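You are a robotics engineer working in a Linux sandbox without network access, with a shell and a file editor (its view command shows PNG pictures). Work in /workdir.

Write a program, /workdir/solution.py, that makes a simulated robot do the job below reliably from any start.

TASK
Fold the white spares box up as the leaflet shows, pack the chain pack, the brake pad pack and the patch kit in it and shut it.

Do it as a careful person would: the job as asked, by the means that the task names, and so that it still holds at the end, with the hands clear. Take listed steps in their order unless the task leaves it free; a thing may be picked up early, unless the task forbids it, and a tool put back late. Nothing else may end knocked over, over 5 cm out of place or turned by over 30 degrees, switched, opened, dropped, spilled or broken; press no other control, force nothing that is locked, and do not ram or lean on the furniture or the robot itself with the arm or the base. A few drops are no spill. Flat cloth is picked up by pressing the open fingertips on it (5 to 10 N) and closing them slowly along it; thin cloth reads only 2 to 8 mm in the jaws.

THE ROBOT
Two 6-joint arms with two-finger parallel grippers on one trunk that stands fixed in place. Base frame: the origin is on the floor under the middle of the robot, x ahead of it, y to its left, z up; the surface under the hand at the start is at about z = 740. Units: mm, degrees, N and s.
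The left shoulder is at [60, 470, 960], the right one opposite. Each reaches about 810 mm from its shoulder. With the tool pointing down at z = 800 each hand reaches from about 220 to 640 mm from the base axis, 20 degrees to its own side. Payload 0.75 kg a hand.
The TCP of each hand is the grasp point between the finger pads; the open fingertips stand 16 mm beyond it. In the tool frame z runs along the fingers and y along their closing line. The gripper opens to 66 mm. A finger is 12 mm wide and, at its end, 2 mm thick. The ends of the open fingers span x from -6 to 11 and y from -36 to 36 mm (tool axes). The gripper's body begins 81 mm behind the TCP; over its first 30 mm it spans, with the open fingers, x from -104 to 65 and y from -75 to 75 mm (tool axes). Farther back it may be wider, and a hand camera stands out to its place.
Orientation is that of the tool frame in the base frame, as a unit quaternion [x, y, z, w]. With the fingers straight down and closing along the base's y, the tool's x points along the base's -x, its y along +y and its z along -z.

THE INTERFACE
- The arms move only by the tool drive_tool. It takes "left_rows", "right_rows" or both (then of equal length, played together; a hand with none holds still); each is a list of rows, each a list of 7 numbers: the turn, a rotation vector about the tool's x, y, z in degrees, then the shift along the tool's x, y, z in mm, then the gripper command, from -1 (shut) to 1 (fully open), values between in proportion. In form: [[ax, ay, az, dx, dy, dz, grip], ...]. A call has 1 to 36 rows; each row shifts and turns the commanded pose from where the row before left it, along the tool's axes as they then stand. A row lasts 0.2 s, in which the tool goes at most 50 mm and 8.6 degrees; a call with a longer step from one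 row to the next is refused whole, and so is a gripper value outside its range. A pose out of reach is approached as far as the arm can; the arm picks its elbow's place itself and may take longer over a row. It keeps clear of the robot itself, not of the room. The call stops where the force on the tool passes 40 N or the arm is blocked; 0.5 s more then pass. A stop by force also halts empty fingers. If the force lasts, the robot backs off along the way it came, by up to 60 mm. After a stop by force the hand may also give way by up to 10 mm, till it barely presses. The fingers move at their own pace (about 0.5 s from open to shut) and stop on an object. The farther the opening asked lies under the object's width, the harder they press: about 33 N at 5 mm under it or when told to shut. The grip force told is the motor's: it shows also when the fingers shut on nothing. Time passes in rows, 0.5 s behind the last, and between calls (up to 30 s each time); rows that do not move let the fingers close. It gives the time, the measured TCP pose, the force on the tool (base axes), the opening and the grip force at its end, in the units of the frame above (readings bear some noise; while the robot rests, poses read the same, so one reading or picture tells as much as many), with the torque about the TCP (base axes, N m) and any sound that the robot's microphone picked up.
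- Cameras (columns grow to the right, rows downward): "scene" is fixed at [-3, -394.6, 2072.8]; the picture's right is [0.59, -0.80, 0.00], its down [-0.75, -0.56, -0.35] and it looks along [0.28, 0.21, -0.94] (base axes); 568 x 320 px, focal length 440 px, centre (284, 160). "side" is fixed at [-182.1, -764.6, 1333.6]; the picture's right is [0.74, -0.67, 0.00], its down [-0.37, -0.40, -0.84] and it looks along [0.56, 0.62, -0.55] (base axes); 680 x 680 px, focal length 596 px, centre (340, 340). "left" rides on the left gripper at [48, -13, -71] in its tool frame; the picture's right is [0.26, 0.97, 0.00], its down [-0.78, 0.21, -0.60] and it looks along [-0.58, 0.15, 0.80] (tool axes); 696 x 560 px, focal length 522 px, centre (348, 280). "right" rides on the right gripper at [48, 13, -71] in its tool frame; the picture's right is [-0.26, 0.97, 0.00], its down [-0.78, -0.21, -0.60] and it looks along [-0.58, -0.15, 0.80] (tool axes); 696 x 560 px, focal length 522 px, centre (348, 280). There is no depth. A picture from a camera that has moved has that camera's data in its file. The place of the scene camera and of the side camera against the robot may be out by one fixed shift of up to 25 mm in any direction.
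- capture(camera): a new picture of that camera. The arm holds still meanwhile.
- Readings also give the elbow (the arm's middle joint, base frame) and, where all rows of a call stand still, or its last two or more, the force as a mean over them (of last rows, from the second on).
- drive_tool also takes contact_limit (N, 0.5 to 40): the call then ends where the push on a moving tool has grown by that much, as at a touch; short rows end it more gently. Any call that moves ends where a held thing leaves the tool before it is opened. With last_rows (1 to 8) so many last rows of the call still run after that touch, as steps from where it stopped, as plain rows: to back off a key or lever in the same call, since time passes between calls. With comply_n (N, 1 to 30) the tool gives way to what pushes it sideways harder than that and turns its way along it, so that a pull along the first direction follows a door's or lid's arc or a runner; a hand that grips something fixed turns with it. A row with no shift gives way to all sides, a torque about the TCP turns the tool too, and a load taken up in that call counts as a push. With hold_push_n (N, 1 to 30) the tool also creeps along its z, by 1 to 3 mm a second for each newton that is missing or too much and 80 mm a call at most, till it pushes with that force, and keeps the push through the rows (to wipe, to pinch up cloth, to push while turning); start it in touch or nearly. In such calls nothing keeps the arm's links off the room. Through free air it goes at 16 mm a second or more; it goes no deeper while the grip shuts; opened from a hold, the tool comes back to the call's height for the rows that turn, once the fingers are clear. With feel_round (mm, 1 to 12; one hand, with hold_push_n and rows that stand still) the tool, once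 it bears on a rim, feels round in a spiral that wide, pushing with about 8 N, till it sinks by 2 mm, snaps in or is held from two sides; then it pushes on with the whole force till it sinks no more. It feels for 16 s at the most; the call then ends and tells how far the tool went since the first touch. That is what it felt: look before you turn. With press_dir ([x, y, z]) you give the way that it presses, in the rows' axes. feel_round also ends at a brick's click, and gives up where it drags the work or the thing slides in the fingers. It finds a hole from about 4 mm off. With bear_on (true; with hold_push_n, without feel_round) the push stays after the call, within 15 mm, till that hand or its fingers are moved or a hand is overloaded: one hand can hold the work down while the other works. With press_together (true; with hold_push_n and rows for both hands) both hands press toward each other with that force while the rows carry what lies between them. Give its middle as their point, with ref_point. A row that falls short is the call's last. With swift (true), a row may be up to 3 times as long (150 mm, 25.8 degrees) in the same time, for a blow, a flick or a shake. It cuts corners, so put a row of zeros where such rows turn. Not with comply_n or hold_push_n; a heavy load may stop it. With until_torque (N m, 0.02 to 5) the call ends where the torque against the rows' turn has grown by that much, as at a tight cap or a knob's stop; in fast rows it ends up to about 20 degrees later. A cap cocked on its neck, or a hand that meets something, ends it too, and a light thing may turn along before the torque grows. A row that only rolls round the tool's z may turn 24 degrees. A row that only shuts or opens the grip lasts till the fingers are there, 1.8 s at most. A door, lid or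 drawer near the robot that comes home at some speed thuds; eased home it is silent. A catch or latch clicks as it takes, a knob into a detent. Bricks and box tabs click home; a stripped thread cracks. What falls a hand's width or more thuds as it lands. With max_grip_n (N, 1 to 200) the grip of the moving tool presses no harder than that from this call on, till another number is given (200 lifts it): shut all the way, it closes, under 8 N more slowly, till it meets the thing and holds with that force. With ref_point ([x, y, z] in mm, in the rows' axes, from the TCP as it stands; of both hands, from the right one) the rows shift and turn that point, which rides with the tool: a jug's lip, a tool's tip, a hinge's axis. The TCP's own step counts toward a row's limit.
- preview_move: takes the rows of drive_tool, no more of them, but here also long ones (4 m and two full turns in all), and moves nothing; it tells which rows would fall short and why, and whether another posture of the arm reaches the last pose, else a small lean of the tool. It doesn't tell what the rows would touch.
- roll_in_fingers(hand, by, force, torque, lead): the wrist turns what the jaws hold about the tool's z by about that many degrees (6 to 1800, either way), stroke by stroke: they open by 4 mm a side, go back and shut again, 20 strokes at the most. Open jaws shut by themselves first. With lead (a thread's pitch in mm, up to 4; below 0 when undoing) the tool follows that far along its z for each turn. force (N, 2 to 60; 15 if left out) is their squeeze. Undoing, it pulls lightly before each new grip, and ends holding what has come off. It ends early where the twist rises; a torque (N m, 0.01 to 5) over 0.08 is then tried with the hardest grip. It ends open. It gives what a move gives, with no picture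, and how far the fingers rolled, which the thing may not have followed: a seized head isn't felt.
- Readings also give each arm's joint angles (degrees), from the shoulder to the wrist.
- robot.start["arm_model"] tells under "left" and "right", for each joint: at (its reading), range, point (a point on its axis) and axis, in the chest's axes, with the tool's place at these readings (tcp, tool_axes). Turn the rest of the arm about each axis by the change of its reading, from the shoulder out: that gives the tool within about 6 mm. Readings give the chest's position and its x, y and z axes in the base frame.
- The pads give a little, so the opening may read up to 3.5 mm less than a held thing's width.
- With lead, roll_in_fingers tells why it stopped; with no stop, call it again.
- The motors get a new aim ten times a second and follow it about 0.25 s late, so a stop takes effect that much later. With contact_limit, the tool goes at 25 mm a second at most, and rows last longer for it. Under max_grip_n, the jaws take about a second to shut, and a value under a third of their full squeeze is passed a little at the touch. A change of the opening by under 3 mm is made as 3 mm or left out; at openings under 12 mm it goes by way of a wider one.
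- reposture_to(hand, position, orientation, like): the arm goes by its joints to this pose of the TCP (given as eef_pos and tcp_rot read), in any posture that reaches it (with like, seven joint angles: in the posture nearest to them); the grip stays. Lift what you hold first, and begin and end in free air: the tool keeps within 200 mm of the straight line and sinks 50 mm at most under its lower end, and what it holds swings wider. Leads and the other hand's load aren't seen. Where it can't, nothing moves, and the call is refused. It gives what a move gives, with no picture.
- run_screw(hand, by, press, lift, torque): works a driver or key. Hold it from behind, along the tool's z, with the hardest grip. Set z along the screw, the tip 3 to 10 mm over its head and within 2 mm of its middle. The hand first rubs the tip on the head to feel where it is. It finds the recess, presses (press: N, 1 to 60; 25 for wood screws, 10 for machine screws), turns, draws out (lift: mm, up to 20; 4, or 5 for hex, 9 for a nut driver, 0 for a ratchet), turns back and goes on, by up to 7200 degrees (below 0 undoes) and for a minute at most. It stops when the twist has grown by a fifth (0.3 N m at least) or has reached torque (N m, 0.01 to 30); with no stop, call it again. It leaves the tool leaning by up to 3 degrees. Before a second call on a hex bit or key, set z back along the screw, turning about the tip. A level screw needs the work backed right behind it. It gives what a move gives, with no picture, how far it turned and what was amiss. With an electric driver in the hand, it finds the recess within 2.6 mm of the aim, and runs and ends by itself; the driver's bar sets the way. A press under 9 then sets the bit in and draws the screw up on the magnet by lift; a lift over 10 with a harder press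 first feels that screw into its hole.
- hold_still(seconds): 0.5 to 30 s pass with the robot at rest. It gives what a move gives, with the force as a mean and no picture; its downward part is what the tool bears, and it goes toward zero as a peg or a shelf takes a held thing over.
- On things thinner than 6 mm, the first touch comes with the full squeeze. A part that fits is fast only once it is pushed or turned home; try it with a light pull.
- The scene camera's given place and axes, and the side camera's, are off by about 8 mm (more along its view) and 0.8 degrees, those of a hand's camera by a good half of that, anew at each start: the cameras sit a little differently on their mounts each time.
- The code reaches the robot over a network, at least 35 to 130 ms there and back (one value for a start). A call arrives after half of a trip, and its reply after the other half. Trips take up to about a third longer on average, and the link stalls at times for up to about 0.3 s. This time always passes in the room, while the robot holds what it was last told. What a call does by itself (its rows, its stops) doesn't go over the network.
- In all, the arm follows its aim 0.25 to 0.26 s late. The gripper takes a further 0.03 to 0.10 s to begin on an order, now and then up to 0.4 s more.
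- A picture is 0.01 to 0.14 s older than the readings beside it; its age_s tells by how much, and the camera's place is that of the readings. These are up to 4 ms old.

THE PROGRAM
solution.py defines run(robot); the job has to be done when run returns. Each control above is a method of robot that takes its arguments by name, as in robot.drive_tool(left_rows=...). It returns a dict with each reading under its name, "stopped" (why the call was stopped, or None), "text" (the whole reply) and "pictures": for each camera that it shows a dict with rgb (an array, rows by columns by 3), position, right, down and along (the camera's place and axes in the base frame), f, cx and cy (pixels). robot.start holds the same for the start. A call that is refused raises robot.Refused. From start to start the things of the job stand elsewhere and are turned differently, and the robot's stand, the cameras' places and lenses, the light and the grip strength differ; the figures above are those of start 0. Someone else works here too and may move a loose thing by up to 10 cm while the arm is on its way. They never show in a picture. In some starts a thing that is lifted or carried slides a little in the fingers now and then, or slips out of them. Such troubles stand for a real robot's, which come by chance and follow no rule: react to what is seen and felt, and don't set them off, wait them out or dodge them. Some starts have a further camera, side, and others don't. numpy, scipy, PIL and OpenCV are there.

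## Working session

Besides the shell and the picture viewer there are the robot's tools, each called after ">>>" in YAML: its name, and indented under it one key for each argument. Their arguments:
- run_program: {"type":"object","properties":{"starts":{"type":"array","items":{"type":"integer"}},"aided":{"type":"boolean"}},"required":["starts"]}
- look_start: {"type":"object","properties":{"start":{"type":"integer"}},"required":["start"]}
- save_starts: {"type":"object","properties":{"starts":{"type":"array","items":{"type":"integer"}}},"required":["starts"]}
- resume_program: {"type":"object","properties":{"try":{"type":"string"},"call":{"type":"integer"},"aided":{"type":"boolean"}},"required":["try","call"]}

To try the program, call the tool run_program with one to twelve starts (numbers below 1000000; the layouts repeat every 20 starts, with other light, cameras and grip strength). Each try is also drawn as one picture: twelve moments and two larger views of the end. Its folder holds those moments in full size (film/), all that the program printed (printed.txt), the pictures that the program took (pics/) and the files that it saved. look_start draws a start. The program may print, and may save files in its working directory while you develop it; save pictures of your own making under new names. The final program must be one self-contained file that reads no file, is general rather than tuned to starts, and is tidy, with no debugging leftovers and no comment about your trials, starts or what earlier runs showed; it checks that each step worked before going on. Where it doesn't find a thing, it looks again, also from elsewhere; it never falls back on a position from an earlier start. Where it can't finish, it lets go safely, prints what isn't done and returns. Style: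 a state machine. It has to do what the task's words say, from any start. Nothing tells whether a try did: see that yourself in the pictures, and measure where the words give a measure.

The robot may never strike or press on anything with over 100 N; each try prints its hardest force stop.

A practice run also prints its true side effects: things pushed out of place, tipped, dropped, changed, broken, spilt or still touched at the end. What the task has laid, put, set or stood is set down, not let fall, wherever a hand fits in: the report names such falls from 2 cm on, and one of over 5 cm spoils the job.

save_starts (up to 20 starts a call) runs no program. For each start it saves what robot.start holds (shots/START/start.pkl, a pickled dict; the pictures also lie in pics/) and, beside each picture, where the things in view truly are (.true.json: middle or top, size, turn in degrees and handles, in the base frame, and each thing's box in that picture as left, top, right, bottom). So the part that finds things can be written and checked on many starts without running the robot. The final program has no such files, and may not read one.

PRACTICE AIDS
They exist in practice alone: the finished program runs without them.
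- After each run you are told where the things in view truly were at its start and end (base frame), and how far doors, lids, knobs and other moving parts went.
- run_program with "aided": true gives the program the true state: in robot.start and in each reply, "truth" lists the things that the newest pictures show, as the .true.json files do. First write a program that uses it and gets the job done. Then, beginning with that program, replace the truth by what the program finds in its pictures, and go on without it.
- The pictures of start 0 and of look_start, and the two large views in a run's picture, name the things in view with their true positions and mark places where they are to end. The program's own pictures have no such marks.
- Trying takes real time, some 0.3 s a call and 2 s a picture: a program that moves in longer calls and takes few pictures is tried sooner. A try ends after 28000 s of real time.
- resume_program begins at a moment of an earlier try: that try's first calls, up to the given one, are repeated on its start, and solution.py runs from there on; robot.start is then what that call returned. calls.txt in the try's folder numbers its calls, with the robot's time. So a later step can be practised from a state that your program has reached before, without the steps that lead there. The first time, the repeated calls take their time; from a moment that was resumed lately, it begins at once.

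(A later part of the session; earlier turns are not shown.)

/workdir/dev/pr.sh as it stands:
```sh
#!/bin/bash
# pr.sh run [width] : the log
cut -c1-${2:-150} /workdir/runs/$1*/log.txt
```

>>> run_program:
  starts: [4,5,2,6]
  aided: true

```text
start 4: the program ran to its end; ended at 2213 s after 790 calls; force stops 1, the hardest at 44 N; side effects: spares board was pushed out of place; picture: runs/082_start4/film.png
truly, at the start (base frame, mm): white spares box middle [393.0, -241.0, 741.0], turned -169.0 degrees; chain pack middle [471.0, 88.0, 759.0], turned -78.0 degrees; white spares box inside top [394.0, -242.0, 743.0], turned -169.0 degrees; brake pad pack middle [385.0, 72.0, 758.0], turned -82.0 degrees; patch kit middle [301.0, 57.0, 758.0], turned -85.0 degrees; spares board middle [385.0, 72.0, 744.0], turned -80.0 degrees; white spares box inner wall middle [360.0, -76.0, 741.0], turned to -0.0 degrees (shut 90.0, open 0.0); white spares box right side middle [272.0, -265.0, 741.0], turned to 0.0 degrees (shut 90.0, open 0.0); white spares box right back ear middle [294.0, -370.0, 741.0], turned to 0.0 degrees (shut 90.0, open 0.0); white spares box back wall middle [415.0, -347.0, 741.0], turned to -0.0 degrees (shut 90.0, open 0.0); white spares box wall top middle [366.0, -105.0, 741.0], turned to -0.0 degrees (shut 90.0, open 0.0); white spares box front wall middle [372.0, -134.0, 741.0], turned to -0.0 degrees (shut 90.0, open 0.0); white spares box right front ear middle [251.0, -160.0, 741.0], turned to -0.0 degrees (shut 90.0, open 0.0); white spares box right lid wing middle [326.0, -473.0, 741.0], turned to 0.0 degrees (shut 90.0, open 0.0); white spares box lid middle [435.0, -448.0, 741.0], turned to 0.0 degrees (shut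 90.0, open 0.0); white spares box left front ear middle [492.0, -111.0, 741.0], turned to -0.0 degrees (shut 90.0, open 0.0)
truly, at the end (base frame, mm): white spares box middle [433.0, 80.0, 741.0], turned -167.0 degrees; chain pack middle [481.0, 91.0, 753.0], turned -77.0 degrees; white spares box inside top [433.0, 78.0, 743.0], turned -167.0 degrees; brake pad pack middle [377.0, 74.0, 752.0], turned -76.0 degrees; patch kit middle [428.0, 87.0, 752.0], turned -77.0 degrees; white spares box wall top middle [415.0, 156.0, 795.0], turned to 83.3 degrees (shut 90.0, open 0.0); white spares box lid flap middle [450.0, 4.0, 941.0], turned to 66.5 degrees (shut 90.0, open 0.0); white spares box right lid wing middle [363.0, -25.0, 860.0], turned to 89.8 degrees (shut 90.0, open 0.0); white spares box front wall middle [414.0, 159.0, 768.0], turned to 89.5 degrees (shut 90.0, open 0.0); white spares box inner wall middle [416.0, 153.0, 769.0], turned to 95.8 degrees (shut 90.0, open 0.0); white spares box right front ear middle [350.0, 141.0, 767.0], turned to 89.6 degrees (shut 90.0, open 0.0); white spares box right side middle [339.0, 58.0, 768.0], turned to 91.4 degrees (shut 90.0, open 0.0); spares board middle [413.0, 233.0, 744.0], turned -77.0 degrees; white spares box left front ear middle [479.0, 171.0, 767.0], turned to 89.6 degrees (shut 90.0, open 0.0); white spares box lid middle [457.0, -24.0, 859.0], turned to 45.7 degrees (shut 90.0, open 0.0); white spares box left lid wing middle [542.0, 17.0, 860.0], turned to 89.8 degrees (shut 90.0, open 0.0)
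truly, parts that move: white spares box inner wall turns from 90 (shut) to 0 (open) degrees: -0 at the start, -1.4 to 109 on the way, 95.8 at the end; white spares box right side turns from 90 (shut) to 0 (open) degrees: 0 at the start, 0 to 148.2 on the way, 91.4 at the end; white spares box right back ear turns from 90 (shut) to 0 (open) degrees: 0 at the start, -27.9 to 157.9 on the way, 92.8 at the end; white spares box back wall turns from 90 (shut) to 0 (open) degrees: -0 at the start, -0.9 to 90.6 on the way, 50.5 at the end; white spares box wall top turns from 90 (shut) to 0 (open) degrees: -0 at the start, -0.1 to 125.4 on the way, 83.3 at the end; white spares box front wall turns from 90 (shut) to 0 (open) degrees: -0 at the start, -3.3 to 90.5 on the way, 89.5 at the end; white spares box right front ear turns from 90 (shut) to 0 (open) degrees: -0 at the start, -27.8 to 150.1 on the way, 89.6 at the end; white spares box right lid wing turns from 90 (shut) to 0 (open) degrees: 0 at the start, 0 to 160.5 on the way, 89.8 at the end

start 5: the program ran to its end; ended at 1555 s after 708 calls; force stops 0; side effects: none; picture: runs/082_start5/film.png
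truly, at the start (base frame, mm): white spares box middle [453.0, -96.0, 741.0], turned -169.0 degrees; chain pack middle [480.0, 256.0, 759.0], turned -94.0 degrees; white spares box inside top [453.0, -98.0, 743.0], turned -169.0 degrees; brake pad pack middle [393.0, 264.0, 758.0], turned -97.0 degrees; patch kit middle [308.0, 272.0, 758.0], turned -101.0 degrees; spares board middle [393.0, 264.0, 744.0], turned -95.0 degrees; white spares box right front ear middle [312.0, -14.0, 741.0], turned to -0.0 degrees (shut 90.0, open 0.0); white spares box right side middle [332.0, -119.0, 741.0], turned to 0.0 degrees (shut 90.0, open 0.0); white spares box inner wall middle [421.0, 68.0, 741.0], turned to -0.0 degrees (shut 90.0, open 0.0); white spares box wall top middle [427.0, 39.0, 741.0], turned to -0.0 degrees (shut 90.0, open 0.0); white spares box right back ear middle [352.0, -225.0, 741.0], turned to 0.0 degrees (shut 90.0, open 0.0); white spares box front wall middle [432.0, 10.0, 741.0], turned to -0.0 degrees (shut 90.0, open 0.0); white spares box left front ear middle [553.0, 32.0, 741.0], turned to -0.0 degrees (shut 90.0, open 0.0); white spares box back wall middle [473.0, -203.0, 741.0], turned to -0.0 degrees (shut 90.0, open 0.0); white spares box right lid wing middle [382.0, -328.0, 741.0], turned to 0.0 degrees (shut 90.0, open 0.0); white spares box left side middle [574.0, -73.0, 741.0], turned to 0.0 degrees (shut 90.0, open 0.0)
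truly, at the end (base frame, mm): white spares box middle [307.0, -252.0, 741.0], turned 166.0 degrees; chain pack middle [406.0, -132.0, 750.0], turned -92.0 degrees; white spares box inside top [307.0, -254.0, 743.0], turned 166.0 degrees; brake pad pack middle [297.0, -117.0, 749.0], turned -90.0 degrees; patch kit middle [351.0, -123.0, 749.0], turned -92.0 degrees; white spares box right lid wing middle [181.0, -392.0, 846.0], turned to 95.7 degrees (shut 90.0, open 0.0); white spares box lid flap middle [254.0, -471.0, 901.0], turned to 69.7 degrees (shut 90.0, open 0.0); white spares box lid middle [265.0, -424.0, 829.0], turned to 0.0 degrees (shut 90.0, open 0.0); white spares box left lid wing middle [356.0, -435.0, 846.0], turned to 94.3 degrees (shut 90.0, open 0.0); white spares box right back ear middle [224.0, -311.0, 768.0], turned to 92.5 degrees (shut 90.0, open 0.0); white spares box right side middle [213.0, -229.0, 768.0], turned to 89.6 degrees (shut 90.0, open 0.0); white spares box back wall middle [283.0, -350.0, 760.0], turned to 42.5 degrees (shut 90.0, open 0.0); white spares box left back ear middle [354.0, -342.0, 768.0], turned to 92.8 degrees (shut 90.0, open 0.0); white spares box wall top middle [326.0, -176.0, 795.0], turned to 81.5 degrees (shut 90.0, open 0.0); white spares box right front ear middle [261.0, -160.0, 768.0], turned to 89.6 degrees (shut 90.0, open 0.0); white spares box inner wall middle [325.0, -179.0, 769.0], turned to 97.7 degrees (shut 90.0, open 0.0)
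truly, parts that move: white spares box right front ear turns from 90 (shut) to 0 (open) degrees: -0 at the start, -19.6 to 149.6 on the way, 89.6 at the end; white spares box right side turns from 90 (shut) to 0 (open) degrees: 0 at the start, 0 to 144.8 on the way, 89.6 at the end; white spares box inner wall turns from 90 (shut) to 0 (open) degrees: -0 at the start, -0.5 to 108 on the way, 97.7 at the end; white spares box wall top turns from 90 (shut) to 0 (open) degrees: -0 at the start, -0.1 to 108 on the way, 81.5 at the end; white spares box right back ear turns from 90 (shut) to 0 (open) degrees: 0 at the start, -19.9 to 157.5 on the way, 92.5 at the end; white spares box front wall turns from 90 (shut) to 0 (open) degrees: -0 at the start, -2.4 to 90.5 on the way, 89.5 at the end; white spares box left front ear turns from 90 (shut) to 0 (open) degrees: -0 at the start, -63 to 149.7 on the way, 89.6 at the end; white spares box back wall turns from 90 (shut) to 0 (open) degrees: -0 at the start, -0.7 to 90.5 on the way, 42.5 at the end

start 2: the program ran to its end; ended at 953 s after 411 calls; force stops 0; side effects: none; picture: runs/082_start2/film.png
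truly, at the start (base frame, mm): white spares box middle [361.0, -222.0, 741.0], turned -175.0 degrees; chain pack middle [466.0, 124.0, 759.0], turned -79.0 degrees; white spares box inside top [361.0, -224.0, 743.0], turned -175.0 degrees; brake pad pack middle [380.0, 109.0, 758.0], turned -82.0 degrees; patch kit middle [296.0, 95.0, 758.0], turned -86.0 degrees; white spares box front wall middle [353.0, -114.0, 741.0], turned to -0.0 degrees (shut 90.0, open 0.0); white spares box wall top middle [350.0, -85.0, 741.0], turned to -0.0 degrees (shut 90.0, open 0.0); spares board middle [380.0, 109.0, 744.0], turned -80.0 degrees; white spares box right front ear middle [230.0, -125.0, 741.0], turned to -0.0 degrees (shut 90.0, open 0.0); white spares box inner wall middle [348.0, -55.0, 741.0], turned to -0.0 degrees (shut 90.0, open 0.0); white spares box right side middle [238.0, -232.0, 741.0], turned to 0.0 degrees (shut 90.0, open 0.0); white spares box left front ear middle [475.0, -105.0, 741.0], turned to -0.0 degrees (shut 90.0, open 0.0); white spares box left side middle [484.0, -213.0, 741.0], turned to 0.0 degrees (shut 90.0, open 0.0); white spares box back wall middle [370.0, -330.0, 741.0], turned to -0.0 degrees (shut 90.0, open 0.0); white spares box right back ear middle [247.0, -339.0, 741.0], turned to 0.0 degrees (shut 90.0, open 0.0); white spares box left back ear middle [492.0, -320.0, 741.0], turned to 0.0 degrees (shut 90.0, open 0.0)
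truly, at the end (base frame, mm): white spares box middle [338.0, -135.0, 742.0], turned 176.0 degrees; chain pack middle [466.0, 124.0, 759.0], turned -79.0 degrees; white spares box inside top [338.0, -137.0, 743.0], turned 176.0 degrees; brake pad pack middle [380.0, 109.0, 758.0], turned -82.0 degrees; patch kit middle [296.0, 95.0, 758.0], turned -86.0 degrees; white spares box back wall middle [330.0, -243.0, 741.0], turned to -0.0 degrees (shut 90.0, open 0.0); white spares box left back ear middle [400.0, -219.0, 769.0], turned to 88.8 degrees (shut 90.0, open 0.0); white spares box right back ear middle [265.0, -207.0, 769.0], turned to 92.8 degrees (shut 90.0, open 0.0); white spares box lid middle [323.0, -346.0, 741.0], turned to -0.0 degrees (shut 90.0, open 0.0); white spares box left side middle [435.0, -142.0, 768.0], turned to 88.9 degrees (shut 90.0, open 0.0); white spares box right side middle [241.0, -128.0, 768.0], turned to 88.8 degrees (shut 90.0, open 0.0); white spares box left lid wing middle [435.0, -357.0, 742.0], turned to 0.2 degrees (shut 90.0, open 0.0); white spares box right lid wing middle [210.0, -341.0, 742.0], turned to 0.5 degrees (shut 90.0, open 0.0); white spares box inner wall middle [345.0, -43.0, 801.0], turned to 77.9 degrees (shut 90.0, open 0.0); white spares box lid flap middle [316.0, -444.0, 742.0], turned to 0.0 degrees (shut 90.0, open 0.0); white spares box left front ear middle [411.0, -61.0, 769.0], turned to 88.9 degrees (shut 90.0, open 0.0)
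truly, parts that move: white spares box front wall turns from 90 (shut) to 0 (open) degrees: -0 at the start, -1.8 to 91.3 on the way, 52.3 at the end; white spares box wall top turns from 90 (shut) to 0 (open) degrees: -0 at the start, -0.1 to 58.1 on the way, 24.5 at the end; white spares box right front ear turns from 90 (shut) to 0 (open) degrees: -0 at the start, -27.8 to 149.7 on the way, 88.9 at the end; white spares box inner wall turns from 90 (shut) to 0 (open) degrees: -0 at the start, -0 to 135 on the way, 77.9 at the end; white spares box right side turns from 90 (shut) to 0 (open) degrees: 0 at the start, 0 to 148.1 on the way, 88.8 at the end; white spares box left front ear turns from 90 (shut) to 0 (open) degrees: -0 at the start, -27.9 to 149.9 on the way, 88.9 at the end; white spares box left side turns from 90 (shut) to 0 (open) degrees: 0 at the start, 0 to 148.3 on the way, 88.9 at the end; white spares box back wall turns from 90 (shut) to 0 (open) degrees: -0 at the start, -4.3 to 3.5 on the way, -0 at the end

start 6: the program ran to its end; ended at 1418 s after 577 calls; force stops 0; side effects: none; picture: runs/082_start6/film.png
truly, at the start (base frame, mm): white spares box middle [384.0, -226.0, 741.0], turned 176.0 degrees; chain pack middle [500.0, 50.0, 759.0], turned -97.0 degrees; white spares box inside top [384.0, -228.0, 743.0], turned 176.0 degrees; brake pad pack middle [413.0, 63.0, 758.0], turned -100.0 degrees; patch kit middle [329.0, 75.0, 758.0], turned -104.0 degrees; white spares box back wall middle [377.0, -334.0, 741.0], turned to -0.0 degrees (shut 90.0, open 0.0); white spares box right back ear middle [254.0, -325.0, 741.0], turned to 0.0 degrees (shut 90.0, open 0.0); white spares box right side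 middle [261.0, -218.0, 741.0], turned to 0.0 degrees (shut 90.0, open 0.0); white spares box lid middle [370.0, -437.0, 741.0], turned to 0.0 degrees (shut 90.0, open 0.0); white spares box left back ear middle [500.0, -342.0, 741.0], turned to 0.0 degrees (shut 90.0, open 0.0); white spares box left side middle [507.0, -234.0, 741.0], turned to 0.0 degrees (shut 90.0, open 0.0); white spares box right lid wing middle [258.0, -433.0, 741.0], turned to 0.0 degrees (shut 90.0, open 0.0); white spares box front wall middle [392.0, -118.0, 741.0], turned to -0.0 degrees (shut 90.0, open 0.0); white spares box right front ear middle [269.0, -111.0, 741.0], turned to -0.0 degrees (shut 90.0, open 0.0); white spares box wall top middle [394.0, -88.0, 741.0], turned to -0.0 degrees (shut 90.0, open 0.0); spares board middle [413.0, 63.0, 744.0], turned -98.0 degrees
truly, at the end (base frame, mm): white spares box middle [350.0, -134.0, 741.0], turned 179.0 degrees; chain pack middle [405.0, -134.0, 753.0], turned -93.0 degrees; white spares box inside top [350.0, -136.0, 743.0], turned 179.0 degrees; brake pad pack middle [294.0, -122.0, 752.0], turned -89.0 degrees; patch kit middle [349.0, -126.0, 752.0], turned -91.0 degrees; white spares box back wall middle [348.0, -217.0, 768.0], turned to 87.8 degrees (shut 90.0, open 0.0); white spares box right back ear middle [281.0, -211.0, 768.0], turned to 89.8 degrees (shut 90.0, open 0.0); white spares box left back ear middle [415.0, -214.0, 768.0], turned to 89.5 degrees (shut 90.0, open 0.0); white spares box lid middle [350.0, -141.0, 791.0], turned to 94.7 degrees (shut 90.0, open 0.0); spares board middle [413.0, 63.0, 744.0], turned -98.0 degrees; white spares box right lid wing middle [260.0, -137.0, 771.0], turned to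 94.9 degrees (shut 90.0, open 0.0); white spares box right side middle [253.0, -132.0, 768.0], turned to 89.7 degrees (shut 90.0, open 0.0); white spares box wall top middle [352.0, -56.0, 795.0], turned to 83.0 degrees (shut 90.0, open 0.0); white spares box left lid wing middle [441.0, -141.0, 771.0], turned to 93.7 degrees (shut 90.0, open 0.0); white spares box left side middle [446.0, -136.0, 768.0], turned to 90.5 degrees (shut 90.0, open 0.0); white spares box right front ear middle [284.0, -54.0, 768.0], turned to 89.6 degrees (shut 90.0, open 0.0)
truly, parts that move: white spares box back wall turns from 90 (shut) to 0 (open) degrees: -0 at the start, -0.8 to 90.5 on the way, 87.8 at the end; white spares box right back ear turns from 90 (shut) to 0 (open) degrees: 0 at the start, -21.6 to 158 on the way, 89.8 at the end; white spares box right side turns from 90 (shut) to 0 (open) degrees: 0 at the start, 0 to 145.5 on the way, 89.7 at the end; white spares box lid turns from 90 (shut) to 0 (open) degrees: 0 at the start, -0.4 to 94.7 on the way, 94.7 at the end; white spares box left back ear turns from 90 (shut) to 0 (open) degrees: 0 at the start, -31.5 to 157.6 on the way, 89.5 at the end; white spares box left side turns from 90 (shut) to 0 (open) degrees: 0 at the start, 0 to 149.1 on the way, 90.5 at the end; white spares box right lid wing turns from 90 (shut) to 0 (open) degrees: 0 at the start, 0 to 160.4 on the way, 94.9 at the end; white spares box front wall turns from 90 (shut) to 0 (open) degrees: -0 at the start, -1.7 to 90.5 on the way, 89.5 at the end
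The box is folded, packed and shut.
```

```bash
cd /workdir/dev; ./pr.sh 082_start4 200
```

```text
== sides @21 t=48
26 shove front  > x=415 y=-220 yaw=9 
33 shove lid  > x=390 yaw=5 
42 thumb FS  > FS=4  s2F18 4/g47/N0/A-5/F20
49 shove front  > x=406 
58 thumb FS  > x=399 yaw=3 FS=20  s3F19 47/g49/N9/A-4/F20
67 thumb FS  > x=388 FS=34  s2F17 68/g45/N8/A-7/F15
76 thumb FS  > FS=63  s13F21 125/g18/N0/A-18/F16
87 pinch FS  > FFE=-13 FS=88 FBE=-14  148/g4/N7/A-32/F14
95 carry  > x=410 yaw=1 
104 thumb NS  > x=416 NS=23  s1F23 52/g54/N8/A-5/F25
113 thumb NS  > NS=44  s3F26 87/g44/N1/A-11/F24
122 fold_ NS  > x=427 NS=65 | a25 pk120 119/g20/N0/A-21/F21
131 carry  > x=414 
142 pinch NS  > NS=88 NBE=-13 NFE=-13  148/g4/N7/A-36/F17
== ears @144 t=311
150 carry  > x=379 y=-243 |
169 fold_ FFE  > FFE=90  151
186 fold_ NFE  > yaw=-2 NFE=89  150
196 fold_ FBE  > FBE=93  159
206 fold_ NBE  > NBE=93  158
== rim @208 t=502
216 thumb inner  > x=375 y=-248 rim=4  s1F17 -0,4,-1/g51/N0/A-0/F18
225 thumb inner  > y=-252 yaw=1 inner=11  s3F17 -0,20,32/g52/N10/A-1/F18
239 lever  > inner=15 rim=46 | -0,82,29
254 lever  > rim=74 || -0,125,27
267 thumb front  > y=-259 front=19  s10F22 46,91,15/g51/N9/A-2/F22
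277 thumb front  > y=-272 front=36  s8F24 73,74,15/g43/N3/A-3/F16 (slip)
== front @279 t=677
285 carry  > x=354 y=-132 yaw=-3 |
== turned @301 t=723 a:70,74,15/89,88 g66N0i88 [ 1.  4. -5.] b:78,88,20/90,90 g49N0i51 e:89,98,62/91,91 g29N1i11
308 roll_  > inner=96 rim=83 front=90 | 1:90,71,109/91,89 g9N33i7 -14:90,72,107/91,89 g15N33i7 7:90,81,98/91,89 g12N33i6
== wings @311 t=746
317 carry  > x=409 y=-138 yaw=-17 |
328 thumb FW  > FW=4  s0F13 4/g43/N0/A-10/F15
337 thumb FW  > FW=24  s-0F16 56/g46/N4/A-6/F14
346 thumb FW  > x=403 y=-134 yaw=-19 FW=45  s0F17 92/g39/N4/A-16/F16
354 fold_ FW  > FW=79  a32 pk150 133/g20/N2/A-27/F6
362 fold_ FW  > x=399 FW=95  a50 pk163 159/g27/N0/A-48/F10
370 carry  > x=407 yaw=2 
380 thumb NW  > NW=25  s2F27 56/g48/N6/A-9/F24
389 thumb NW  > x=413 NW=47  s3F22 94/g39/N6/A-18/F18
397 fold_ NW  > x=417 NW=82  a33 pk150 139/g20/N0/A-29/F12
405 fold_ NW  > NW=96  a50 pk163 160/g27/N0/A-47/F10 <407lr NW+6 >
== flap @407 t=973
413 carry  > x=395 y=-139 
422 thumb flap  > flap=24  s-0F22 56/g48/N4/A-5/F18
431 thumb flap  > y=-135 flap=49  s2F18 95/g39/N6/A-15/F21
439 fold_ flap  > x=400 y=-130 flap=66  a34 pk123 112/g30/N0/A-29/F21
== lid @441 t=1056
447 carry  > x=355 y=-123 yaw=-3 |
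465 lift_  > back=22 
474 raise  > back=42  91,13,64/y-122 [-3.  0.]
476  > y=-118 |
== packs @479 t=1170
506  >  | chl1.17 [-9. -1.  0.] 0 chl1.09 [-9. -2.  0.] 0 err [-0.  -0.   0.8] g51.5 chr0.85 [-10.  -3.   0.] 1 brl1.28 [-10.  -1.   0.] 0 brl1.25 [-10.  -1.   0.] 0 g53.6 !! the brake pad pack is not
== shut @545 t=1273 brl1.21 [-9. -1.  0.] 0 brl1.27 [-9. -1.  0.] 1 err [-0.3  0.1 -1.6] g46.9 brr1.12 [-9. -3.  0.] -0 pal1.03 [-9. -1.  0.] 0 pal1.04 [-9. -1.  0.] 0 err [ 0.4 -2.6  3.8] g35.4 par0.
562 shut_  > y=-136 back=66 lid=56 FBE=89 | 1:91,67,64/y-119 [-2.  1.] 2:90,75,86/y-132 [8. 2.]  !! stopped in row 9 (right hand): FORCE 44 N (the readings are from after the <566lr back+24 lid+12 > F
576 shut_  > x=369 y=-104 NS=91 back=51 lid=46 FS=91 FBE=92 |||||||| 1:84,65,66/y-104 [-2.  1.] <573l NOFIT > !! the box is not where it was <580lr NOFIT > FIX back+39
603  >  |||||| !! the box is not to be made out <621lr inner+8 >
632 shut_  > x=388 y=-53 yaw=6 NW=92 FW=92 |||||||| 1:72,57,66/y-53 [-2. -0.] <629l NOFIT > !! the box is not where it was <636lr NOFIT > <648lrs NOFIT > <652lrs NOFIT > <657lrs NOFIT > FIX back+39
659  >  |||||| !! the box is not to be made out <662lr NOFIT > <674lrs NW-12 lid+22 inner+8 > FIX NW-12 lid+22
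687 shut_  > x=404 y=-6 NW=90 |||||| 1:72,57,66/y-6 [-0. -1.] <684l NOFIT > !! the box is not where it was <691lr NOFIT > <707lrs y-41 yaw-180 back+32 lid+10 flap-11 FW+11 FS-10 > FIX y-41 yaw-180 bac
717 shut_  > x=420 y=38 yaw=11 ||||| 1:72,57,66/y38 [0. 0.] <714l NOFIT > !! the box is not where it was <721lr NOFIT > <733lrs NOFIT > FIX back+39
735  >  ||| !! the box is not to be made out <746lrs inner+12 > FIX inner+12
756 shut_  > x=433 y=80 yaw=13 ||||| 1:71,57,66/y80 [0. 0.] <753l NOFIT > !! the box is not where it was <760lr NOFIT > FIX back+39
775  >  ||||| !! the box is not to be made out
x=433 y=80 yaw=13 inner=96 NS=91 NBE=93 back=50 rim=83 front=90 NFE=90 NW=90 lid=46 FFE=90 flap=66 FW=90 FS=91 FBE=93 !! the box is not to be made out
```

View /workdir/runs/082_start4/film.png

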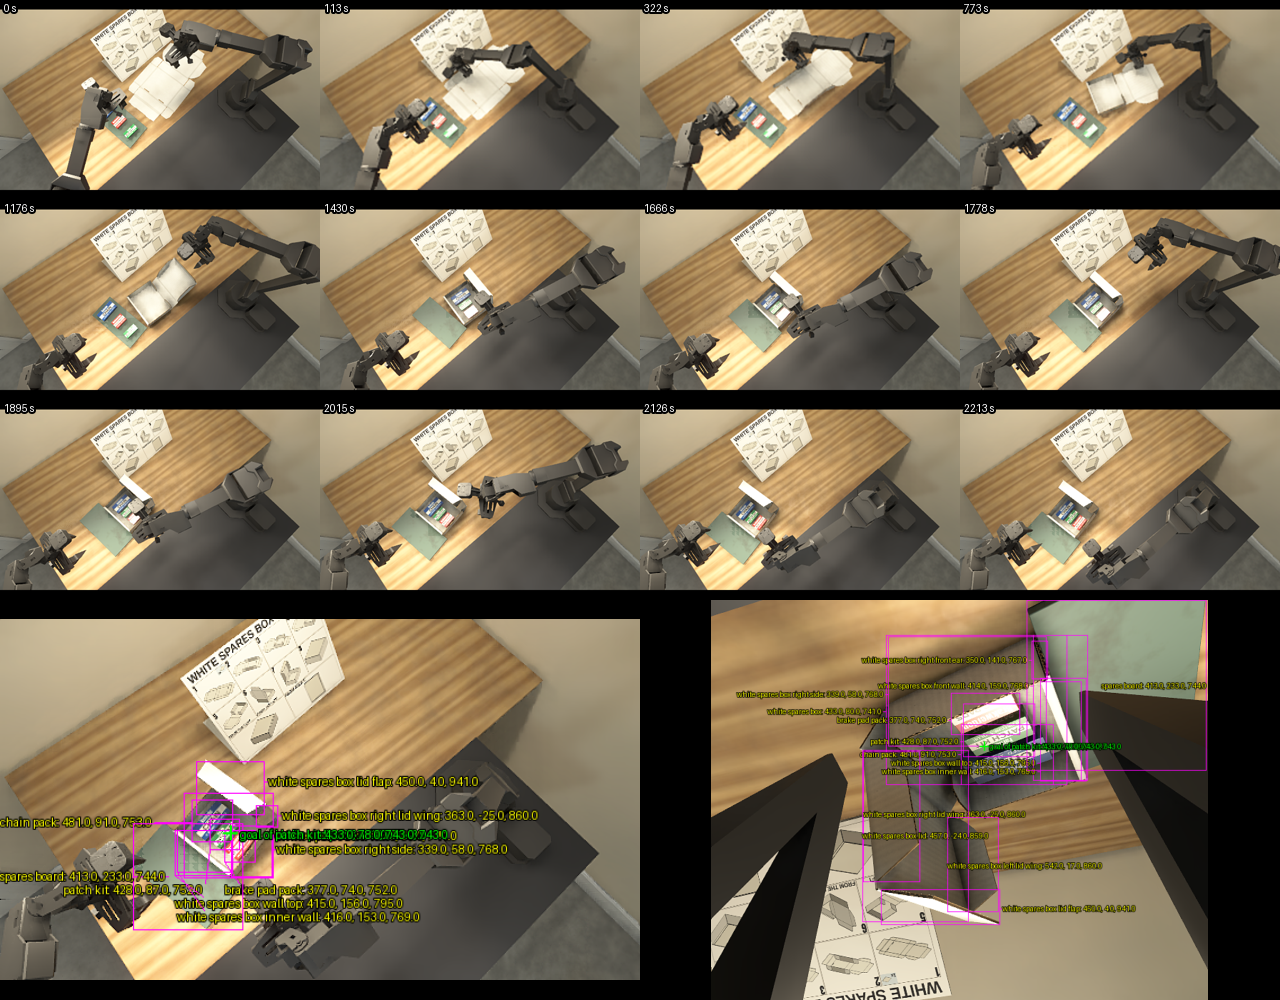

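```bash
cd /workdir/dev; ./pr.sh 082_start5 170 | sed -n '/== rim/,$p'; echo; ./pr.sh 082_start2 260 | sed -n '/== rim/,$p'; echo; ./pr.sh 082_start6 230 | sed -n '/== rim/,/== wings/p;/== lid/,$p'
```

```text
== rim @215 t=515
223 thumb inner  > y=-254 yaw=1  s3F16 -0,0,-0/g46/N0/A-4/F18
232 thumb inner  >   s3F17 -0,0,-0/g48/N0/A-5/F15
241 thumb inner  > y=-262 yaw=3  s4F20 -0,1,-0/g45/N0/A-4/F15
250 thumb inner  > y=-268  s3F16 -0,0,-0/g46/N0/A-5/F18
258 carry  >  
267 thumb inner  >   s3F14 -0,0,-0/g46/N0/A-6/F18
275 carry  > y=-262 
284 thumb inner  > y=-268  s2F14 -0,0,-0/g47/N0/A-5/F16
293 thumb inner  > y=-272 inner=8  s2F16 -0,1,8/g48/N0/A-4/F16
301 carry  > y=-261 yaw=1 
310 thumb inner  > y=-270 inner=18 rim=3  s-1F16 -0,15,44/g51/N7/A-4/F17
324 lever  > inner=25 rim=36 | -0,65,46
339 lever  > rim=63 || -0,108,43
352 thumb front  > y=-284 yaw=4  s6F26 5,89,30/g50/N0/A-3/F16
360 carry  > y=-259 yaw=1 
369 thumb front  > y=-267 front=17  s8F25 43,88,25/g51/N6/A-4/F21
378 thumb front  > y=-277 yaw=4 front=32  s8F22 67,64,25/g46/N8/A-6/F17
== front @380 t=879
386 carry  > x=338 y=-139 yaw=-3 |
== turned @402 t=923 a:68,63,25/90,86 g66N1i87 [ 3.  7. -6.] b:76,81,31/90,90 g50N0i50 e:89,92,69/90,90 g28N1i8
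411 roll_  > NS=89 inner=98 rim=81 front=90 | 1:88,46,106/90,87 g32N30i5 -14:89,75,96/90,88 g17N33i6 7:90,72,99/90,88 g18N33i5 -14:90,71,108/90,88 g15N31i6 7:90,80,99/90,
== wings @414 t=949
420 carry  > x=396 yaw=-17 |
431 thumb FW  > y=-144 FW=4  s-0F14 4/g43/N0/A-11/F16
440 thumb FW  > yaw=-20 FW=23  s1F24 50/g43/N5/A-8/F15
449 thumb FW  > x=392 FW=47  s2F18 95/g33/N0/A-16/F15
457 fold_ FW  > x=387 y=-138 yaw=-23 FW=70  a33 pk150 117/g21/N3/A-30/F6
465 fold_ FW  > FW=94  a49 pk163 158/g26/N1/A-47/F5
473 carry  > x=397 y=-144 yaw=1 
483 thumb NW  > x=403 NW=24  s2F23 54/g46/N5/A-5/F19
492 thumb NW  > NW=49  s2F28 94/g39/N6/A-17/F23
500 fold_ NW  > x=410 y=-139 NW=85  a34 pk150 143/g21/N0/A-31/F12
508 fold_ NW  > NW=96  a50 pk163 160/g26/N0/A-47/F8
== flap @510 t=1178
516 carry  > x=385 y=-145 
525 thumb flap  > y=-139 flap=23  s-0F25 55/g48/N3/A-5/F17
534 thumb flap  > x=389 flap=49  s1F24 100/g36/N0/A-17/F12
542 fold_ flap  > y=-134 flap=70  a34 pk123 119/g28/N0/A-30/F17
== lid @544 t=1258
550 carry  > x=350 y=-129 yaw=-3 |
569 lift_  > back=21 
578 raise  > back=42  90,12,70/y-130 [-3.  0.]
580  >  |
== packs @584 t=1375
== shut @645 t=1461 chl0.95 [0. 2. 0.] 1 chl1.19 [0. 2. 0.] 1 <595r NOFIT > <597rs NOFIT > err [ 1.8 -0.8  2.9] g51.8 chr0.56 [2. 1. 3.] 0 chl0.88 [1. 2. 3.] 0 brl1.18 [-
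653 shut_  > x=307 y=-252 yaw=-14 |||| <650r NOFIT > !! the box is not where it was <655lr NOFIT > <660lrs NOFIT > <664lrs inner+5 >
670 shut_  >   !! the place is out of reach
674 shut_  >   !! the place is out of reach
678 shut_  >   !! the place is out of reach
682 shut_  >   !! the place is out of reach
686 shut_  >   !! the place is out of reach
690 shut_  >   !! the place is out of reach <692lr inner+5 >
694 shut_  >   !! the place is out of reach
698 shut_  >   !! the place is out of reach
702 shut_  >   !! the place is out of reach
706 shut_  >   !! the place is out of reach
x=307 y=-252 yaw=-14 NFE=90 NS=90 inner=98 rim=82 NBE=92 front=90 FFE=90 back=42 NW=96 FS=91 flap=70 FW=94 FBE=93 !! the place is out of reach

== rim @226 t=542
234 thumb inner  > y=-252 yaw=-0  s3F19 -0,0,0/g46/N0/A-3/F17
243 thumb inner  > y=-256 inner=13  s4F17 -0,11,39/g52/N9/A-4/F19
252 thumb inner  > y=-266 inner=23  s4F20 -0,8,55/g47/N4/A-5/F18
266 lever  > rim=19 inner=46 | -0,36,80
281 lever  > yaw=2 inner=73 || -0,32,125 <284lr rim+43 > FIX rim+43
294 thumb front  > y=-273 front=17  s5F22 45,29,77/g57/N12/A-4/F20
303 thumb front  > y=-282 yaw=5 front=29  s7F26 65,21,73/g51/N11/A-5/F18
== front @305 t=728
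311 carry  > x=334 y=-142 yaw=-3 |
== turned @328 t=773 a:72,19,74/89,89 g66N0i89 [ 2.  5. -4.] b:75,24,97/89,89 g45N0i47 (slip) e:89,29,125/90,90 g27N1i20
379 roll_  > x=328 y=-170 front=50 rim=25 NFE=80 inner=62 NS=78 FBE=89 | 1:87,15,122/89,89 g37N20i4 -14:85,18,116/89,89 g42N20i12 7:90,21,121/89,89 g35N21i4 -14:90,18,135/89,89 g29N19i8 7:90,23,127/89,89 g30N21i5 -14:91,41,128/90,90 g17N17i6 7:90,47,125/90,90 
388 carry  > x=336 y=-135  <384r NFE+8 >
408 roll_  > front=52 NFE=89 inner=78 NS=89 | a:73,29,71/89,78 g66N0i90 [-2.  3. -3.] b:84,26,74/89,81 g49N5i59 e:91,22,85/88,88 g42N17i51 !! the inner wall does not turn down <411lr rim+38 NS-12 > FIX rim+38 NS-12
x=338 y=-135 yaw=-4 front=52 rim=24 NFE=89 inner=78 NS=89 FFE=89 FS=89 NBE=93 FBE=89

== rim @218 t=550
227 thumb inner  > y=-245 rim=4 inner=6  s1F17 -0,21,26/g53/N4/A-3/F18
236 thumb inner  > y=-254 yaw=2 inner=15  s2F15 -0,17,41/g51/N8/A-3/F18
250 lever  > rim=39 inner=21 || -0,70,41
269 lever  > rim=69 || -0,118,37
282 thumb front  > y=-265 yaw=4 front=16  s7F27 42,93,21/g52/N12/A-5/F20
291 thumb front  > y=-279 front=27  s8F26 62,76,21/g47/N9/A-6/F16
== front @293 t=745
299 carry  > x=341 y=-132 yaw=-2 |
== turned @315 t=793 a:65,70,21/89,87 g66N0i87 [ 6.  7. -6.] b:78,84,27/90,90 g48N0i50 e:89,97,63/90,90 g29N1i9
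322 roll_  > NS=89 front=90 rim=83 inner=96 | 1:90,82,82/90,89 g23N24i6 -14:90,72,107/89,88 g15N29i7 7:90,82,98/89,89 g12N30i5
== wings @325 t=815
== lid @464 t=1134
470 carry  > x=350 yaw=-2 |
489 lift_  > back=20 
498 raise  > back=42  90,12,69/y-122 [-3.  1.]
500  >  |
== packs @504 t=1254
== shut @554 t=1326 chl1.11 [ 1. -5.  0.] -0 chl1.12 [ 1. -5.  0.] -0 err [ 0.1 -0.6  1.3] g51.7 chr0.96 [-1. -5.  0.] 0 brl1.32 [ 1. -5.  0.] -1 brl1.29 [ 1. -6.  0.] -1 err [-0.9 -0.1  1.6] g46.8 brr1.25 [-0. -4.  0.] -0 pal1.09
571 shut_  > y=-134 back=85 lid=95 flap=85 | 1:90,64,69/y-118 [-2.  0.] 2:85,72,114/y-118 [9. 2.] 3:85,89,90/y-134 [4. 1.] <575lr lid-23 > FIX lid-23
== done @575 t=1406
x=350 y=-134 yaw=-1 back=88 NBE=90 NS=90 lid=95 FBE=90 FS=90 NW=95 front=90 NFE=90 rim=83 FW=94 flap=85 inner=96 FFE=90
```

```bash
cd /workdir/dev; grep -A1 '== shut' ../runs/082_start5/log.txt | cut -c1-900; cat g_pack.py; cat d_sight.py
```

```text
== shut @645 t=1461 chl0.95 [0. 2. 0.] 1 chl1.19 [0. 2. 0.] 1 <595r NOFIT > <597rs NOFIT > err [ 1.8 -0.8  2.9] g51.8 chr0.56 [2. 1. 3.] 0 chl0.88 [1. 2. 3.] 0 brl1.18 [-1.  3.  0.] 0 brl1.25 [-0.  3.  0.] 0 err [-0.3  0.7 -0.8] g46.9 brr0.59 [3. 0. 3.] -0 brl1.19 [2. 1. 3.] 1 pal1.06 [-1.  3.  0.] 1 pal1.07 [0. 3. 0.] 1 err [ 1.4 -1.7  0.3] g35.4 par0.59 [-6. 13.  3.] 84 pal1.00 [1. 2. 3.] 0 chr0.58 [1. 1. 3.] -0 chl0.93 [2. 3. 3.] 0 brr0.72 [14. 11.  3.] 89 par0.59 [-6. 13.  3.] 84 pal1.02 [1. 2. 3.] 1
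653 shut_  > x=307 y=-252 yaw=-14 |||| <650r NOFIT > !! the box is not where it was <655lr NOFIT > <660lrs NOFIT > <664lrs inner+5 >


# ---------------------------------------------------------------- packing

BERTHS = {"chain pack": (54, 0), "brake pad pack": (-56, 8), "patch kit": (-2, 8)}
GRIP_DEPTH, GENTLE = 11, 12
OVER_WALLS = BENCH + 84         # with the fingertips this high, a held pack passes over the box's walls
GOOD_FIT = 0.66


def gripping(pack, tilt, gap, toward, **options):
    """The left hand across a pack's width, leaning along it toward this side, its larger camera underneath."""
    along = pack.R[:, 0] * np.sign(pack.R[:, 0] @ toward)
    return Pose(pack.foot + (pack.size[2] - GRIP_DEPTH) * EZ, frame(-along * sin(tilt) - EZ * cos(tilt), np.cross(EZ, along)),
                gap, **options)


class Packing:
    """Finding the packs and moving them with the left hand, while the right one looks on."""

    def __init__(self, lookout):
        self.lookout, self.body, self.sight, self.arm = lookout, lookout.body, lookout.sight, lookout.arms["left"]

    def in_box_frame(self, points):
        return ((points - self.sight.box.origin) @ self.sight.box.R)[..., :2]

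    def seen_in(self, view, name):
        spot = spot_pack(view, name)
        if spot is None:
            return None
        within = (abs(self.in_box_frame(spot)) < (HALF_U, HALF_V)).all()
        pack = fit_pack(view, name, spot, (FLOOR,) if within else (BOARD, BENCH))
        t = self.body.robot.things.get(name) #dev
        if t and (within or pack.score > .5): log(f'{name[:2]}{view.camera[0]}{pack.score:.2f}', (pack.foot - vec(*t['centre'][:2], t['foot_top_z'][0])).round(), f"{wrap(2 * (pack.yaw - t['yaw'])) / 2:.0f}") #dev
        return pack if pack.score > GOOD_FIT else None

    def look_from(self, pose):
        self.body.travel("left", pose, SAFE)
        return self.sight.view("left")

    def find(self, name):
        """Looks for a pack with the scene camera and then closely, from several sides if need be."""
        spot = spot_pack(self.sight.view("scene"), name)
        spots = [] if spot is None else [(spot, turn) for turn in (0, 40, -40)]
        spots += [(vec(x, y, BOARD + 70), 0) for y in (100, 260, -80) for x in (430, 310)]
        for spot, turn in spots:
            guess = Pack(name, vec(*spot[:2], BOARD), 90 + turn)
            pose = gripping(guess, 25, FULL_GAP, EY).shifted((spot[2] - BOARD + 110) * EZ)
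            if self.arm.follow([pose]) is not None:
                pack = self.seen_in(self.look_from(pose), name)
                if pack:
                    return pack
        raise Setback(f"the {name} is not to be seen")

    def setting_down(self, name, tilt):
        """The hand's pose at a berth. Next to a side wall the pack is tipped, to keep the outer finger off the wall."""
        box, size, (u, v) = self.sight.box, PACKS[name], BERTHS[name]
        level = gripping(Pack(name, box.at(u, v, CARD), box["yaw"] + 90), tilt, size[1], box.v)
        side = np.sign(u) * (abs(u) > 40)
        edge, turn = box.at(u - side * size[1] / 2, v, CARD), rot(box.v, -15 * side)
        return Pose(edge + turn @ (level.tip() - edge), turn @ level.R, size[1], grip=0)

    def pick(self, name):
        """Takes a pack in the way that suits its berth, and lifts it. Returns the hand's tilt."""
        pack = self.find(name)
        for _ in range(3):
            gap, toward = min(FULL_GAP, pack.size[1] + 18), unit(SHOULDER["left"] - pack.foot) + EY
            tilt = min((22, 28), key=lambda t: t + sum(self.arm.strain([pose.shifted(80 * EZ), pose]) for pose in (
                gripping(pack, t, gap, toward), self.setting_down(name, t))))
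            above = gripping(pack, tilt, gap, toward).shifted(80 * EZ)
            again = self.seen_in(self.look_from(above), name) or self.find(name)
            moved, pack = np.linalg.norm(again.foot - pack.foot), again
            if moved < 20:
                break
        pose = gripping(pack, tilt, gap, toward, pace=10)
        self.body.move("left", pose.shifted(25 * EZ), pose)
        self.body.work("left", Pose(pose.tip(), pose.R, gap, grip=0), max_grip_n=GENTLE)
        self.check_grip(name)
        self.body.work("left", Pose(np.r_[pose.tip()[:2], OVER_WALLS], pose.R, pack.size[1], grip=0, pace=15))
        return tilt

    def check_grip(self, name):
        if not -5 < self.arm.gap - PACKS[name][1] < 3:
            log(f'g{self.arm.gap:.1f}') #dev
            raise Setback(f"the {name} is not squarely between the fingers")

    def put(self, name, tilt):
        down = self.setting_down(name, tilt)
        self.check_grip(name)
        self.body.travel("left", down.shifted((OVER_WALLS - down.tip()[2]) * EZ), OVER_WALLS)
        self.check_grip(name)
        self.sight.stirred(1, 0.5)
        if self.sight.look("right") is False:
            self.sight.stirred(40, 10)
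            self.sight.look("right", "scene")
        down = self.setting_down(name, tilt)
        self.body.move("left", down.shifted(68 * EZ), down.shifted(22 * EZ, 12))
        self.body.work("left", down.shifted(-0.5 * EZ, 6))
        log('err', self.sight.box.R.T @ (self.arm.pose().tip() - down.tip()), f'g{self.arm.gap:.1f}') #dev
        released = Pose(down.tip(), down.R, down.gap + 5, grip=down.gap + 5)
        self.body.work("left", released, released)
        self.sight.stirred(1.5, 0.7)
        self.body.move("left", backed_off(released, 20, 8), backed_off(released, 20).shifted(70 * EZ))

    def lies_well(self, pack):
        """Whether a pack lies on the box's floor, clear of the walls where the wings and the flap will come."""
        corners = self.in_box_frame(pack.corners())
        return bool((corners > (-88, -77)).all() and (corners < (88, 69)).all())

    def packed(self, name):
        """Whether either hand's camera shows this pack well placed in the box."""
        box = self.sight.box
        pack = self.seen_in(self.sight.view("right"), name)
        if not pack or not self.lies_well(pack):
            above = Pose(box.at(0, 0, 165), frame(-box.v * sin(28) - EZ * cos(28), -box.u), FULL_GAP)
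            pack = self.seen_in(self.look_from(above), name)
        return bool(pack) and self.lies_well(pack)


# ---------------------------------------------------------------- keeping track of the box

SAFE = BENCH + 115              # fingertips at this height pass over everything but the raised lid


class Sight:
    """What is believed of the box, of the arms' joint offsets and of the fixed cameras' errors."""

    def __init__(self, body):
        self.body = body
        doubts = np.r_[500, 500, 0.5, 0.05, 0.05, 180, np.full(len(CREASES), 0.1),
                       np.tile(vec(0.6, 1.0, 1.0, 2.5, 2.5, 2.5), 2), np.tile(vec(15, 15, 18, 0.8, 0.8, 0.8), 2)]
        self.values, self.covariance = np.zeros(len(doubts)), np.diag(doubts ** 2)
        self.values[:3] = 400, -200, BENCH
        self.mounts = dict(MOUNT)
        self.last_q = {hand: arm.read_q for hand, arm in body.arms.items()}

    @property
    def box(self):
        return box_of(self.values)

    def doubt(self, name):
        k = [BOX_VALUES.index(value) for value in creases_of(name)]
        return np.sqrt(self.covariance[np.ix_(k, k)].sum())

    def doubtful(self):
        return [name for name in CREASES if self.doubt(name) > 3 and name != "rim"]

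    def headroom(self):
        """A height at which fingertips pass over the box."""
        return max(SAFE, place(self.box, EDGE_PANEL, EDGE_FLAT)[:, 2].max() + 45)

    def expect(self, name, value, doubt):
        """Forgets what was known of a value of the box in favour of this guess."""
        k = BOX_VALUES.index(name)
        self.covariance[k], self.covariance[:, k] = 0, 0
        self.values[k], self.covariance[k, k] = value, doubt ** 2

    def loosen(self, name, doubt):
        k = BOX_VALUES.index(name)
        self.covariance[k, k] += doubt ** 2

    def stirred(self, shift, turn):
        """Allows for the box having slid by about this much, and for its bent creases having crept."""
        for name, doubt in (("x", shift), ("y", shift), ("yaw", turn)):
            self.loosen(name, doubt)
        for name in CREASES:
            if abs(self.box[name]) > 3 and self.doubt(name) < 2:
                self.loosen(name, 0.8)

    def learn_mount(self, hand):
        picture = self.body.robot.capture(camera=hand)["pictures"][hand]
        mount, share = find_mount(hand, picture, self.body.arms[hand].gap)
        if share > 0.6:
            self.mounts[hand] = mount
        return share > 0.6

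    def view(self, camera):
        """A new picture, posed as believed, with the robot masked out."""
        picture = self.body.robot.capture(camera=camera)["pictures"][camera]
        if camera in HANDS:
            arm = self.body.arms[camera]
            p, R = chain(camera, arm.q)[:2]
            turn, place_in_tool = self.mounts[camera]
            view = View(picture, R @ turn, p + R @ place_in_tool, p, (0.4, 0.15))
            view.basis = jacobian(camera, arm.q)
            self.drift(camera)
        else:
            error = self.values[OF_CAMERA[camera]]
            axes = np.column_stack([picture[key] for key in ("right", "down", "along")])
            view = View(picture, from_rotvec(error[3:]) @ axes, picture["position"] + error[:3], doubt=(0.3, 0.02))
            view.basis = np.eye(6)
        view.camera = camera
        for hand, arm in self.body.arms.items():
            p, R = chain(hand, arm.q)[:2]
            parts = gripper_parts(hand, arm.gap)
            if hand == camera:
                view.hide([part @ R.T + p for part in parts[:4]], 8)
            else:
                view.hide([part @ R.T + p for part in parts] + arm_parts(hand, arm.q), 10 if camera in HANDS else 4)
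        return view

    def drift(self, hand):
        """The offsets change a little with the posture."""
        q = self.body.arms[hand].read_q
        k = np.arange(len(self.values))[OF_CAMERA[hand]]
        self.covariance[k, k] += (min(1.0, abs(q - self.last_q[hand]).max() / 40) * vec(0.05, 0.1, 0.1, 0.3, 0.3, 0.3)) ** 2
        self.last_q[hand] = q

    def best_fit(self, views):
        """Fits the views from several starts: places on the bench first, then angles of each doubtful crease."""
        def fitted(start, reaches=(12, 6, 3)):
            return Fit(self.values, self.covariance, views, start, reaches)

        def better(best, fits):
            return max([best] + fits, key=lambda fit: fit.merit)
        best = better(fitted(self.values), [fitted(self.values, (24, 12, 6, 3))])
        for view in views:
            own = OF_CAMERA[view.camera]
            astray = np.sqrt(np.diag(view.basis @ self.covariance[own, own] @ view.basis.T))
            shift = np.hypot(max(self.doubt("x"), self.doubt("y")), astray[:3].max() + 3 * astray[3:].max())
            if best.share < 0.85 or best.count < 25 or shift > 20:
                reach, turn = min(200, 6 + 3 * shift), min(180, 2 + 3 * np.hypot(self.doubt("yaw"), astray[5]))
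                view.correct(np.zeros(6))
                start = self.values.copy()
                start[[0, 1, 5]] += search_bench(self.box, view, reach, turn, np.clip(reach / 12, 2.5, 12))
                best = better(best, [fitted(start), fitted(start, (24, 12, 6, 3))])
        for name in self.doubtful() * (1 if best.share > 0.8 else 2):
            k = BOX_VALUES.index(name)
            angles = self.values[k] + self.doubt(name) * np.linspace(-3, 3, 1 + 2 * int(np.ceil(self.doubt(name) / 3)))
            starts = [np.r_[best.values[:k], angle, best.values[k + 1:]] for angle in angles if -8 < angle < 125]
            best = better(best, [fitted(start, (8, 4, 3)) for start in starts])
        return better(best, [fitted(best.values, (6, 3))])

    def look(self, *cameras, least=40):
        """Updates the belief from new pictures. True if they bear it out, False if they don't, None if they show too little."""
        fit = self.best_fit([self.view(camera) for camera in cameras])
        self.fit = fit #dev
        if fit.count < least or fit.share < 0.68:
            return False if fit.sought >= 30 and fit.share < 0.5 else None
        unseen = [(name, self.box[name], self.doubt(name)) for name in self.doubtful() if not fit.bears_out(name)]
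        self.values, self.covariance = fit.values, fit.covariance
        for guess in unseen:
            self.expect(*guess)
        for hand, arm in self.body.arms.items():
            arm.recalibrate(self.values[OF_CAMERA[hand]])
        return True


def viewpoint(hand, target, heading, tilt, distance):
    """An open hand whose camera looks at a target along a heading, past the fingertips."""
    turn, place_in_tool = MOUNT[hand]
    R = frame(heading * sin(tilt) - EZ * cos(tilt), np.cross(EZ, heading))
    return Pose(target + R @ (TIP - place_in_tool - distance * turn @ unit((0, -0.2, 1))), R, FULL_GAP)


class Lookout:
    """Takes the hands' cameras to where they show the box."""

    def __init__(self, body, sight):
        self.body, self.sight, self.arms = body, sight, body.arms
        self.pressing = set()

    def go(self, hand, poses):
        """Goes to the first of these poses that is within easy reach."""
        pose = next((pose for pose in poses if self.arms[hand].strain([pose]) < 40), None)
        if pose is None:
            return False
        aim = self.arms[hand].aim
        if np.linalg.norm(pose.tip() - aim.tip()) > 30 or abs(pose.R - aim.R).max() > 0.15 or aim.grip < FULL_GAP:
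            self.body.travel(hand, pose, self.sight.headroom() if hand == "right" else SAFE)
        return True

    def stand_by(self, hand):
        """Takes a hand out of the other's way, to where it watches the box from the front or from behind."""
        middle = np.clip(self.sight.box.origin, (320, -300, BENCH + 20), (430, -100, BENCH + 20))
        if hand == "left":
            self.go(hand, [viewpoint(hand, middle - 60 * EY, -EY, 32, 560)])
        else:
            self.go(hand, [viewpoint(hand, middle, EY, 15, distance) for distance in (430, 400)])

    def survey(self):
        """Finds the blank, and learns from it where the hands and their cameras truly are."""
        sight = self.sight
        for hand in HANDS:
            self.body.anchor(hand)
        found = sight.look("scene")
        for hand in HANDS:
            if not sight.learn_mount(hand):
                self.stand_by(hand)
                sight.learn_mount(hand)
        for hand in HANDS:
            if not found:
                self.stand_by(hand)
                found = sight.look("scene")
        if not found and not sight.look("right"):
            raise Setback("the blank is not to be seen")
        sight.look("right")
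        self.stand_by("right")
        sight.look("right")
        for u, v, spin in ((0, 190, 0), (-40, 200, 70), (0, 200, -60)):
            tip = sight.box.at(u, v, 150)
            if self.go("left", [Pose(tip, leaning("left", tip, tilt, spin), FULL_GAP) for tilt in (22, 32)]):
                sight.look("left")
        self.stand_by("left")
        for u, v, spin in ((20, 60, 90), (20, -120, -80), (-40, 0, 0)):
            tip = sight.box.at(u, v, 170)
            if self.go("right", [Pose(tip, rot(EZ, spin) @ DOWN, FULL_GAP), Pose(tip, leaning("right", tip, 25), FULL_GAP)]):
                sight.look("right")

    def inspect(self):
        """Looks, from further sides if need be, until the box's place and the angles of its creases are known."""
        sight, misses = self.sight, 0
        if "left" not in self.pressing:
            self.stand_by("left")
        for heading in (None, 45, 135, 90, 0, 180):
            if heading is not None:
                panel = (sight.doubtful() + ["base"])[0] if not misses else "base"
                target = middle_of(sight.box, panel)
                distance = 300 + 50 * (panel == "base") + max(0, sight.headroom() - target[2] - 130)
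                if not self.go("right", [viewpoint("right", target, rot(EZ, heading) @ EX, tilt, distance) for tilt in (12, 0, 25)]):
                    continue
            seen = sight.look(*(hand for hand in HANDS if hand not in self.pressing), *["scene"] * (misses > 0))
            if seen and not sight.doubtful():
                return
            misses = 0 if seen else misses + 1
            if misses:
                sight.stirred(12 * misses ** 2, 3 * misses ** 2)
            for name in CREASES if misses == 2 else ():
                if sight.box[name] > 3 and name != "rim":
                    sight.loosen(name, 8)
        if misses:
            raise Setback("the box is not to be made out")
        for name in sight.doubtful():
            sight.expect(name, sight.box[name], 2)
```

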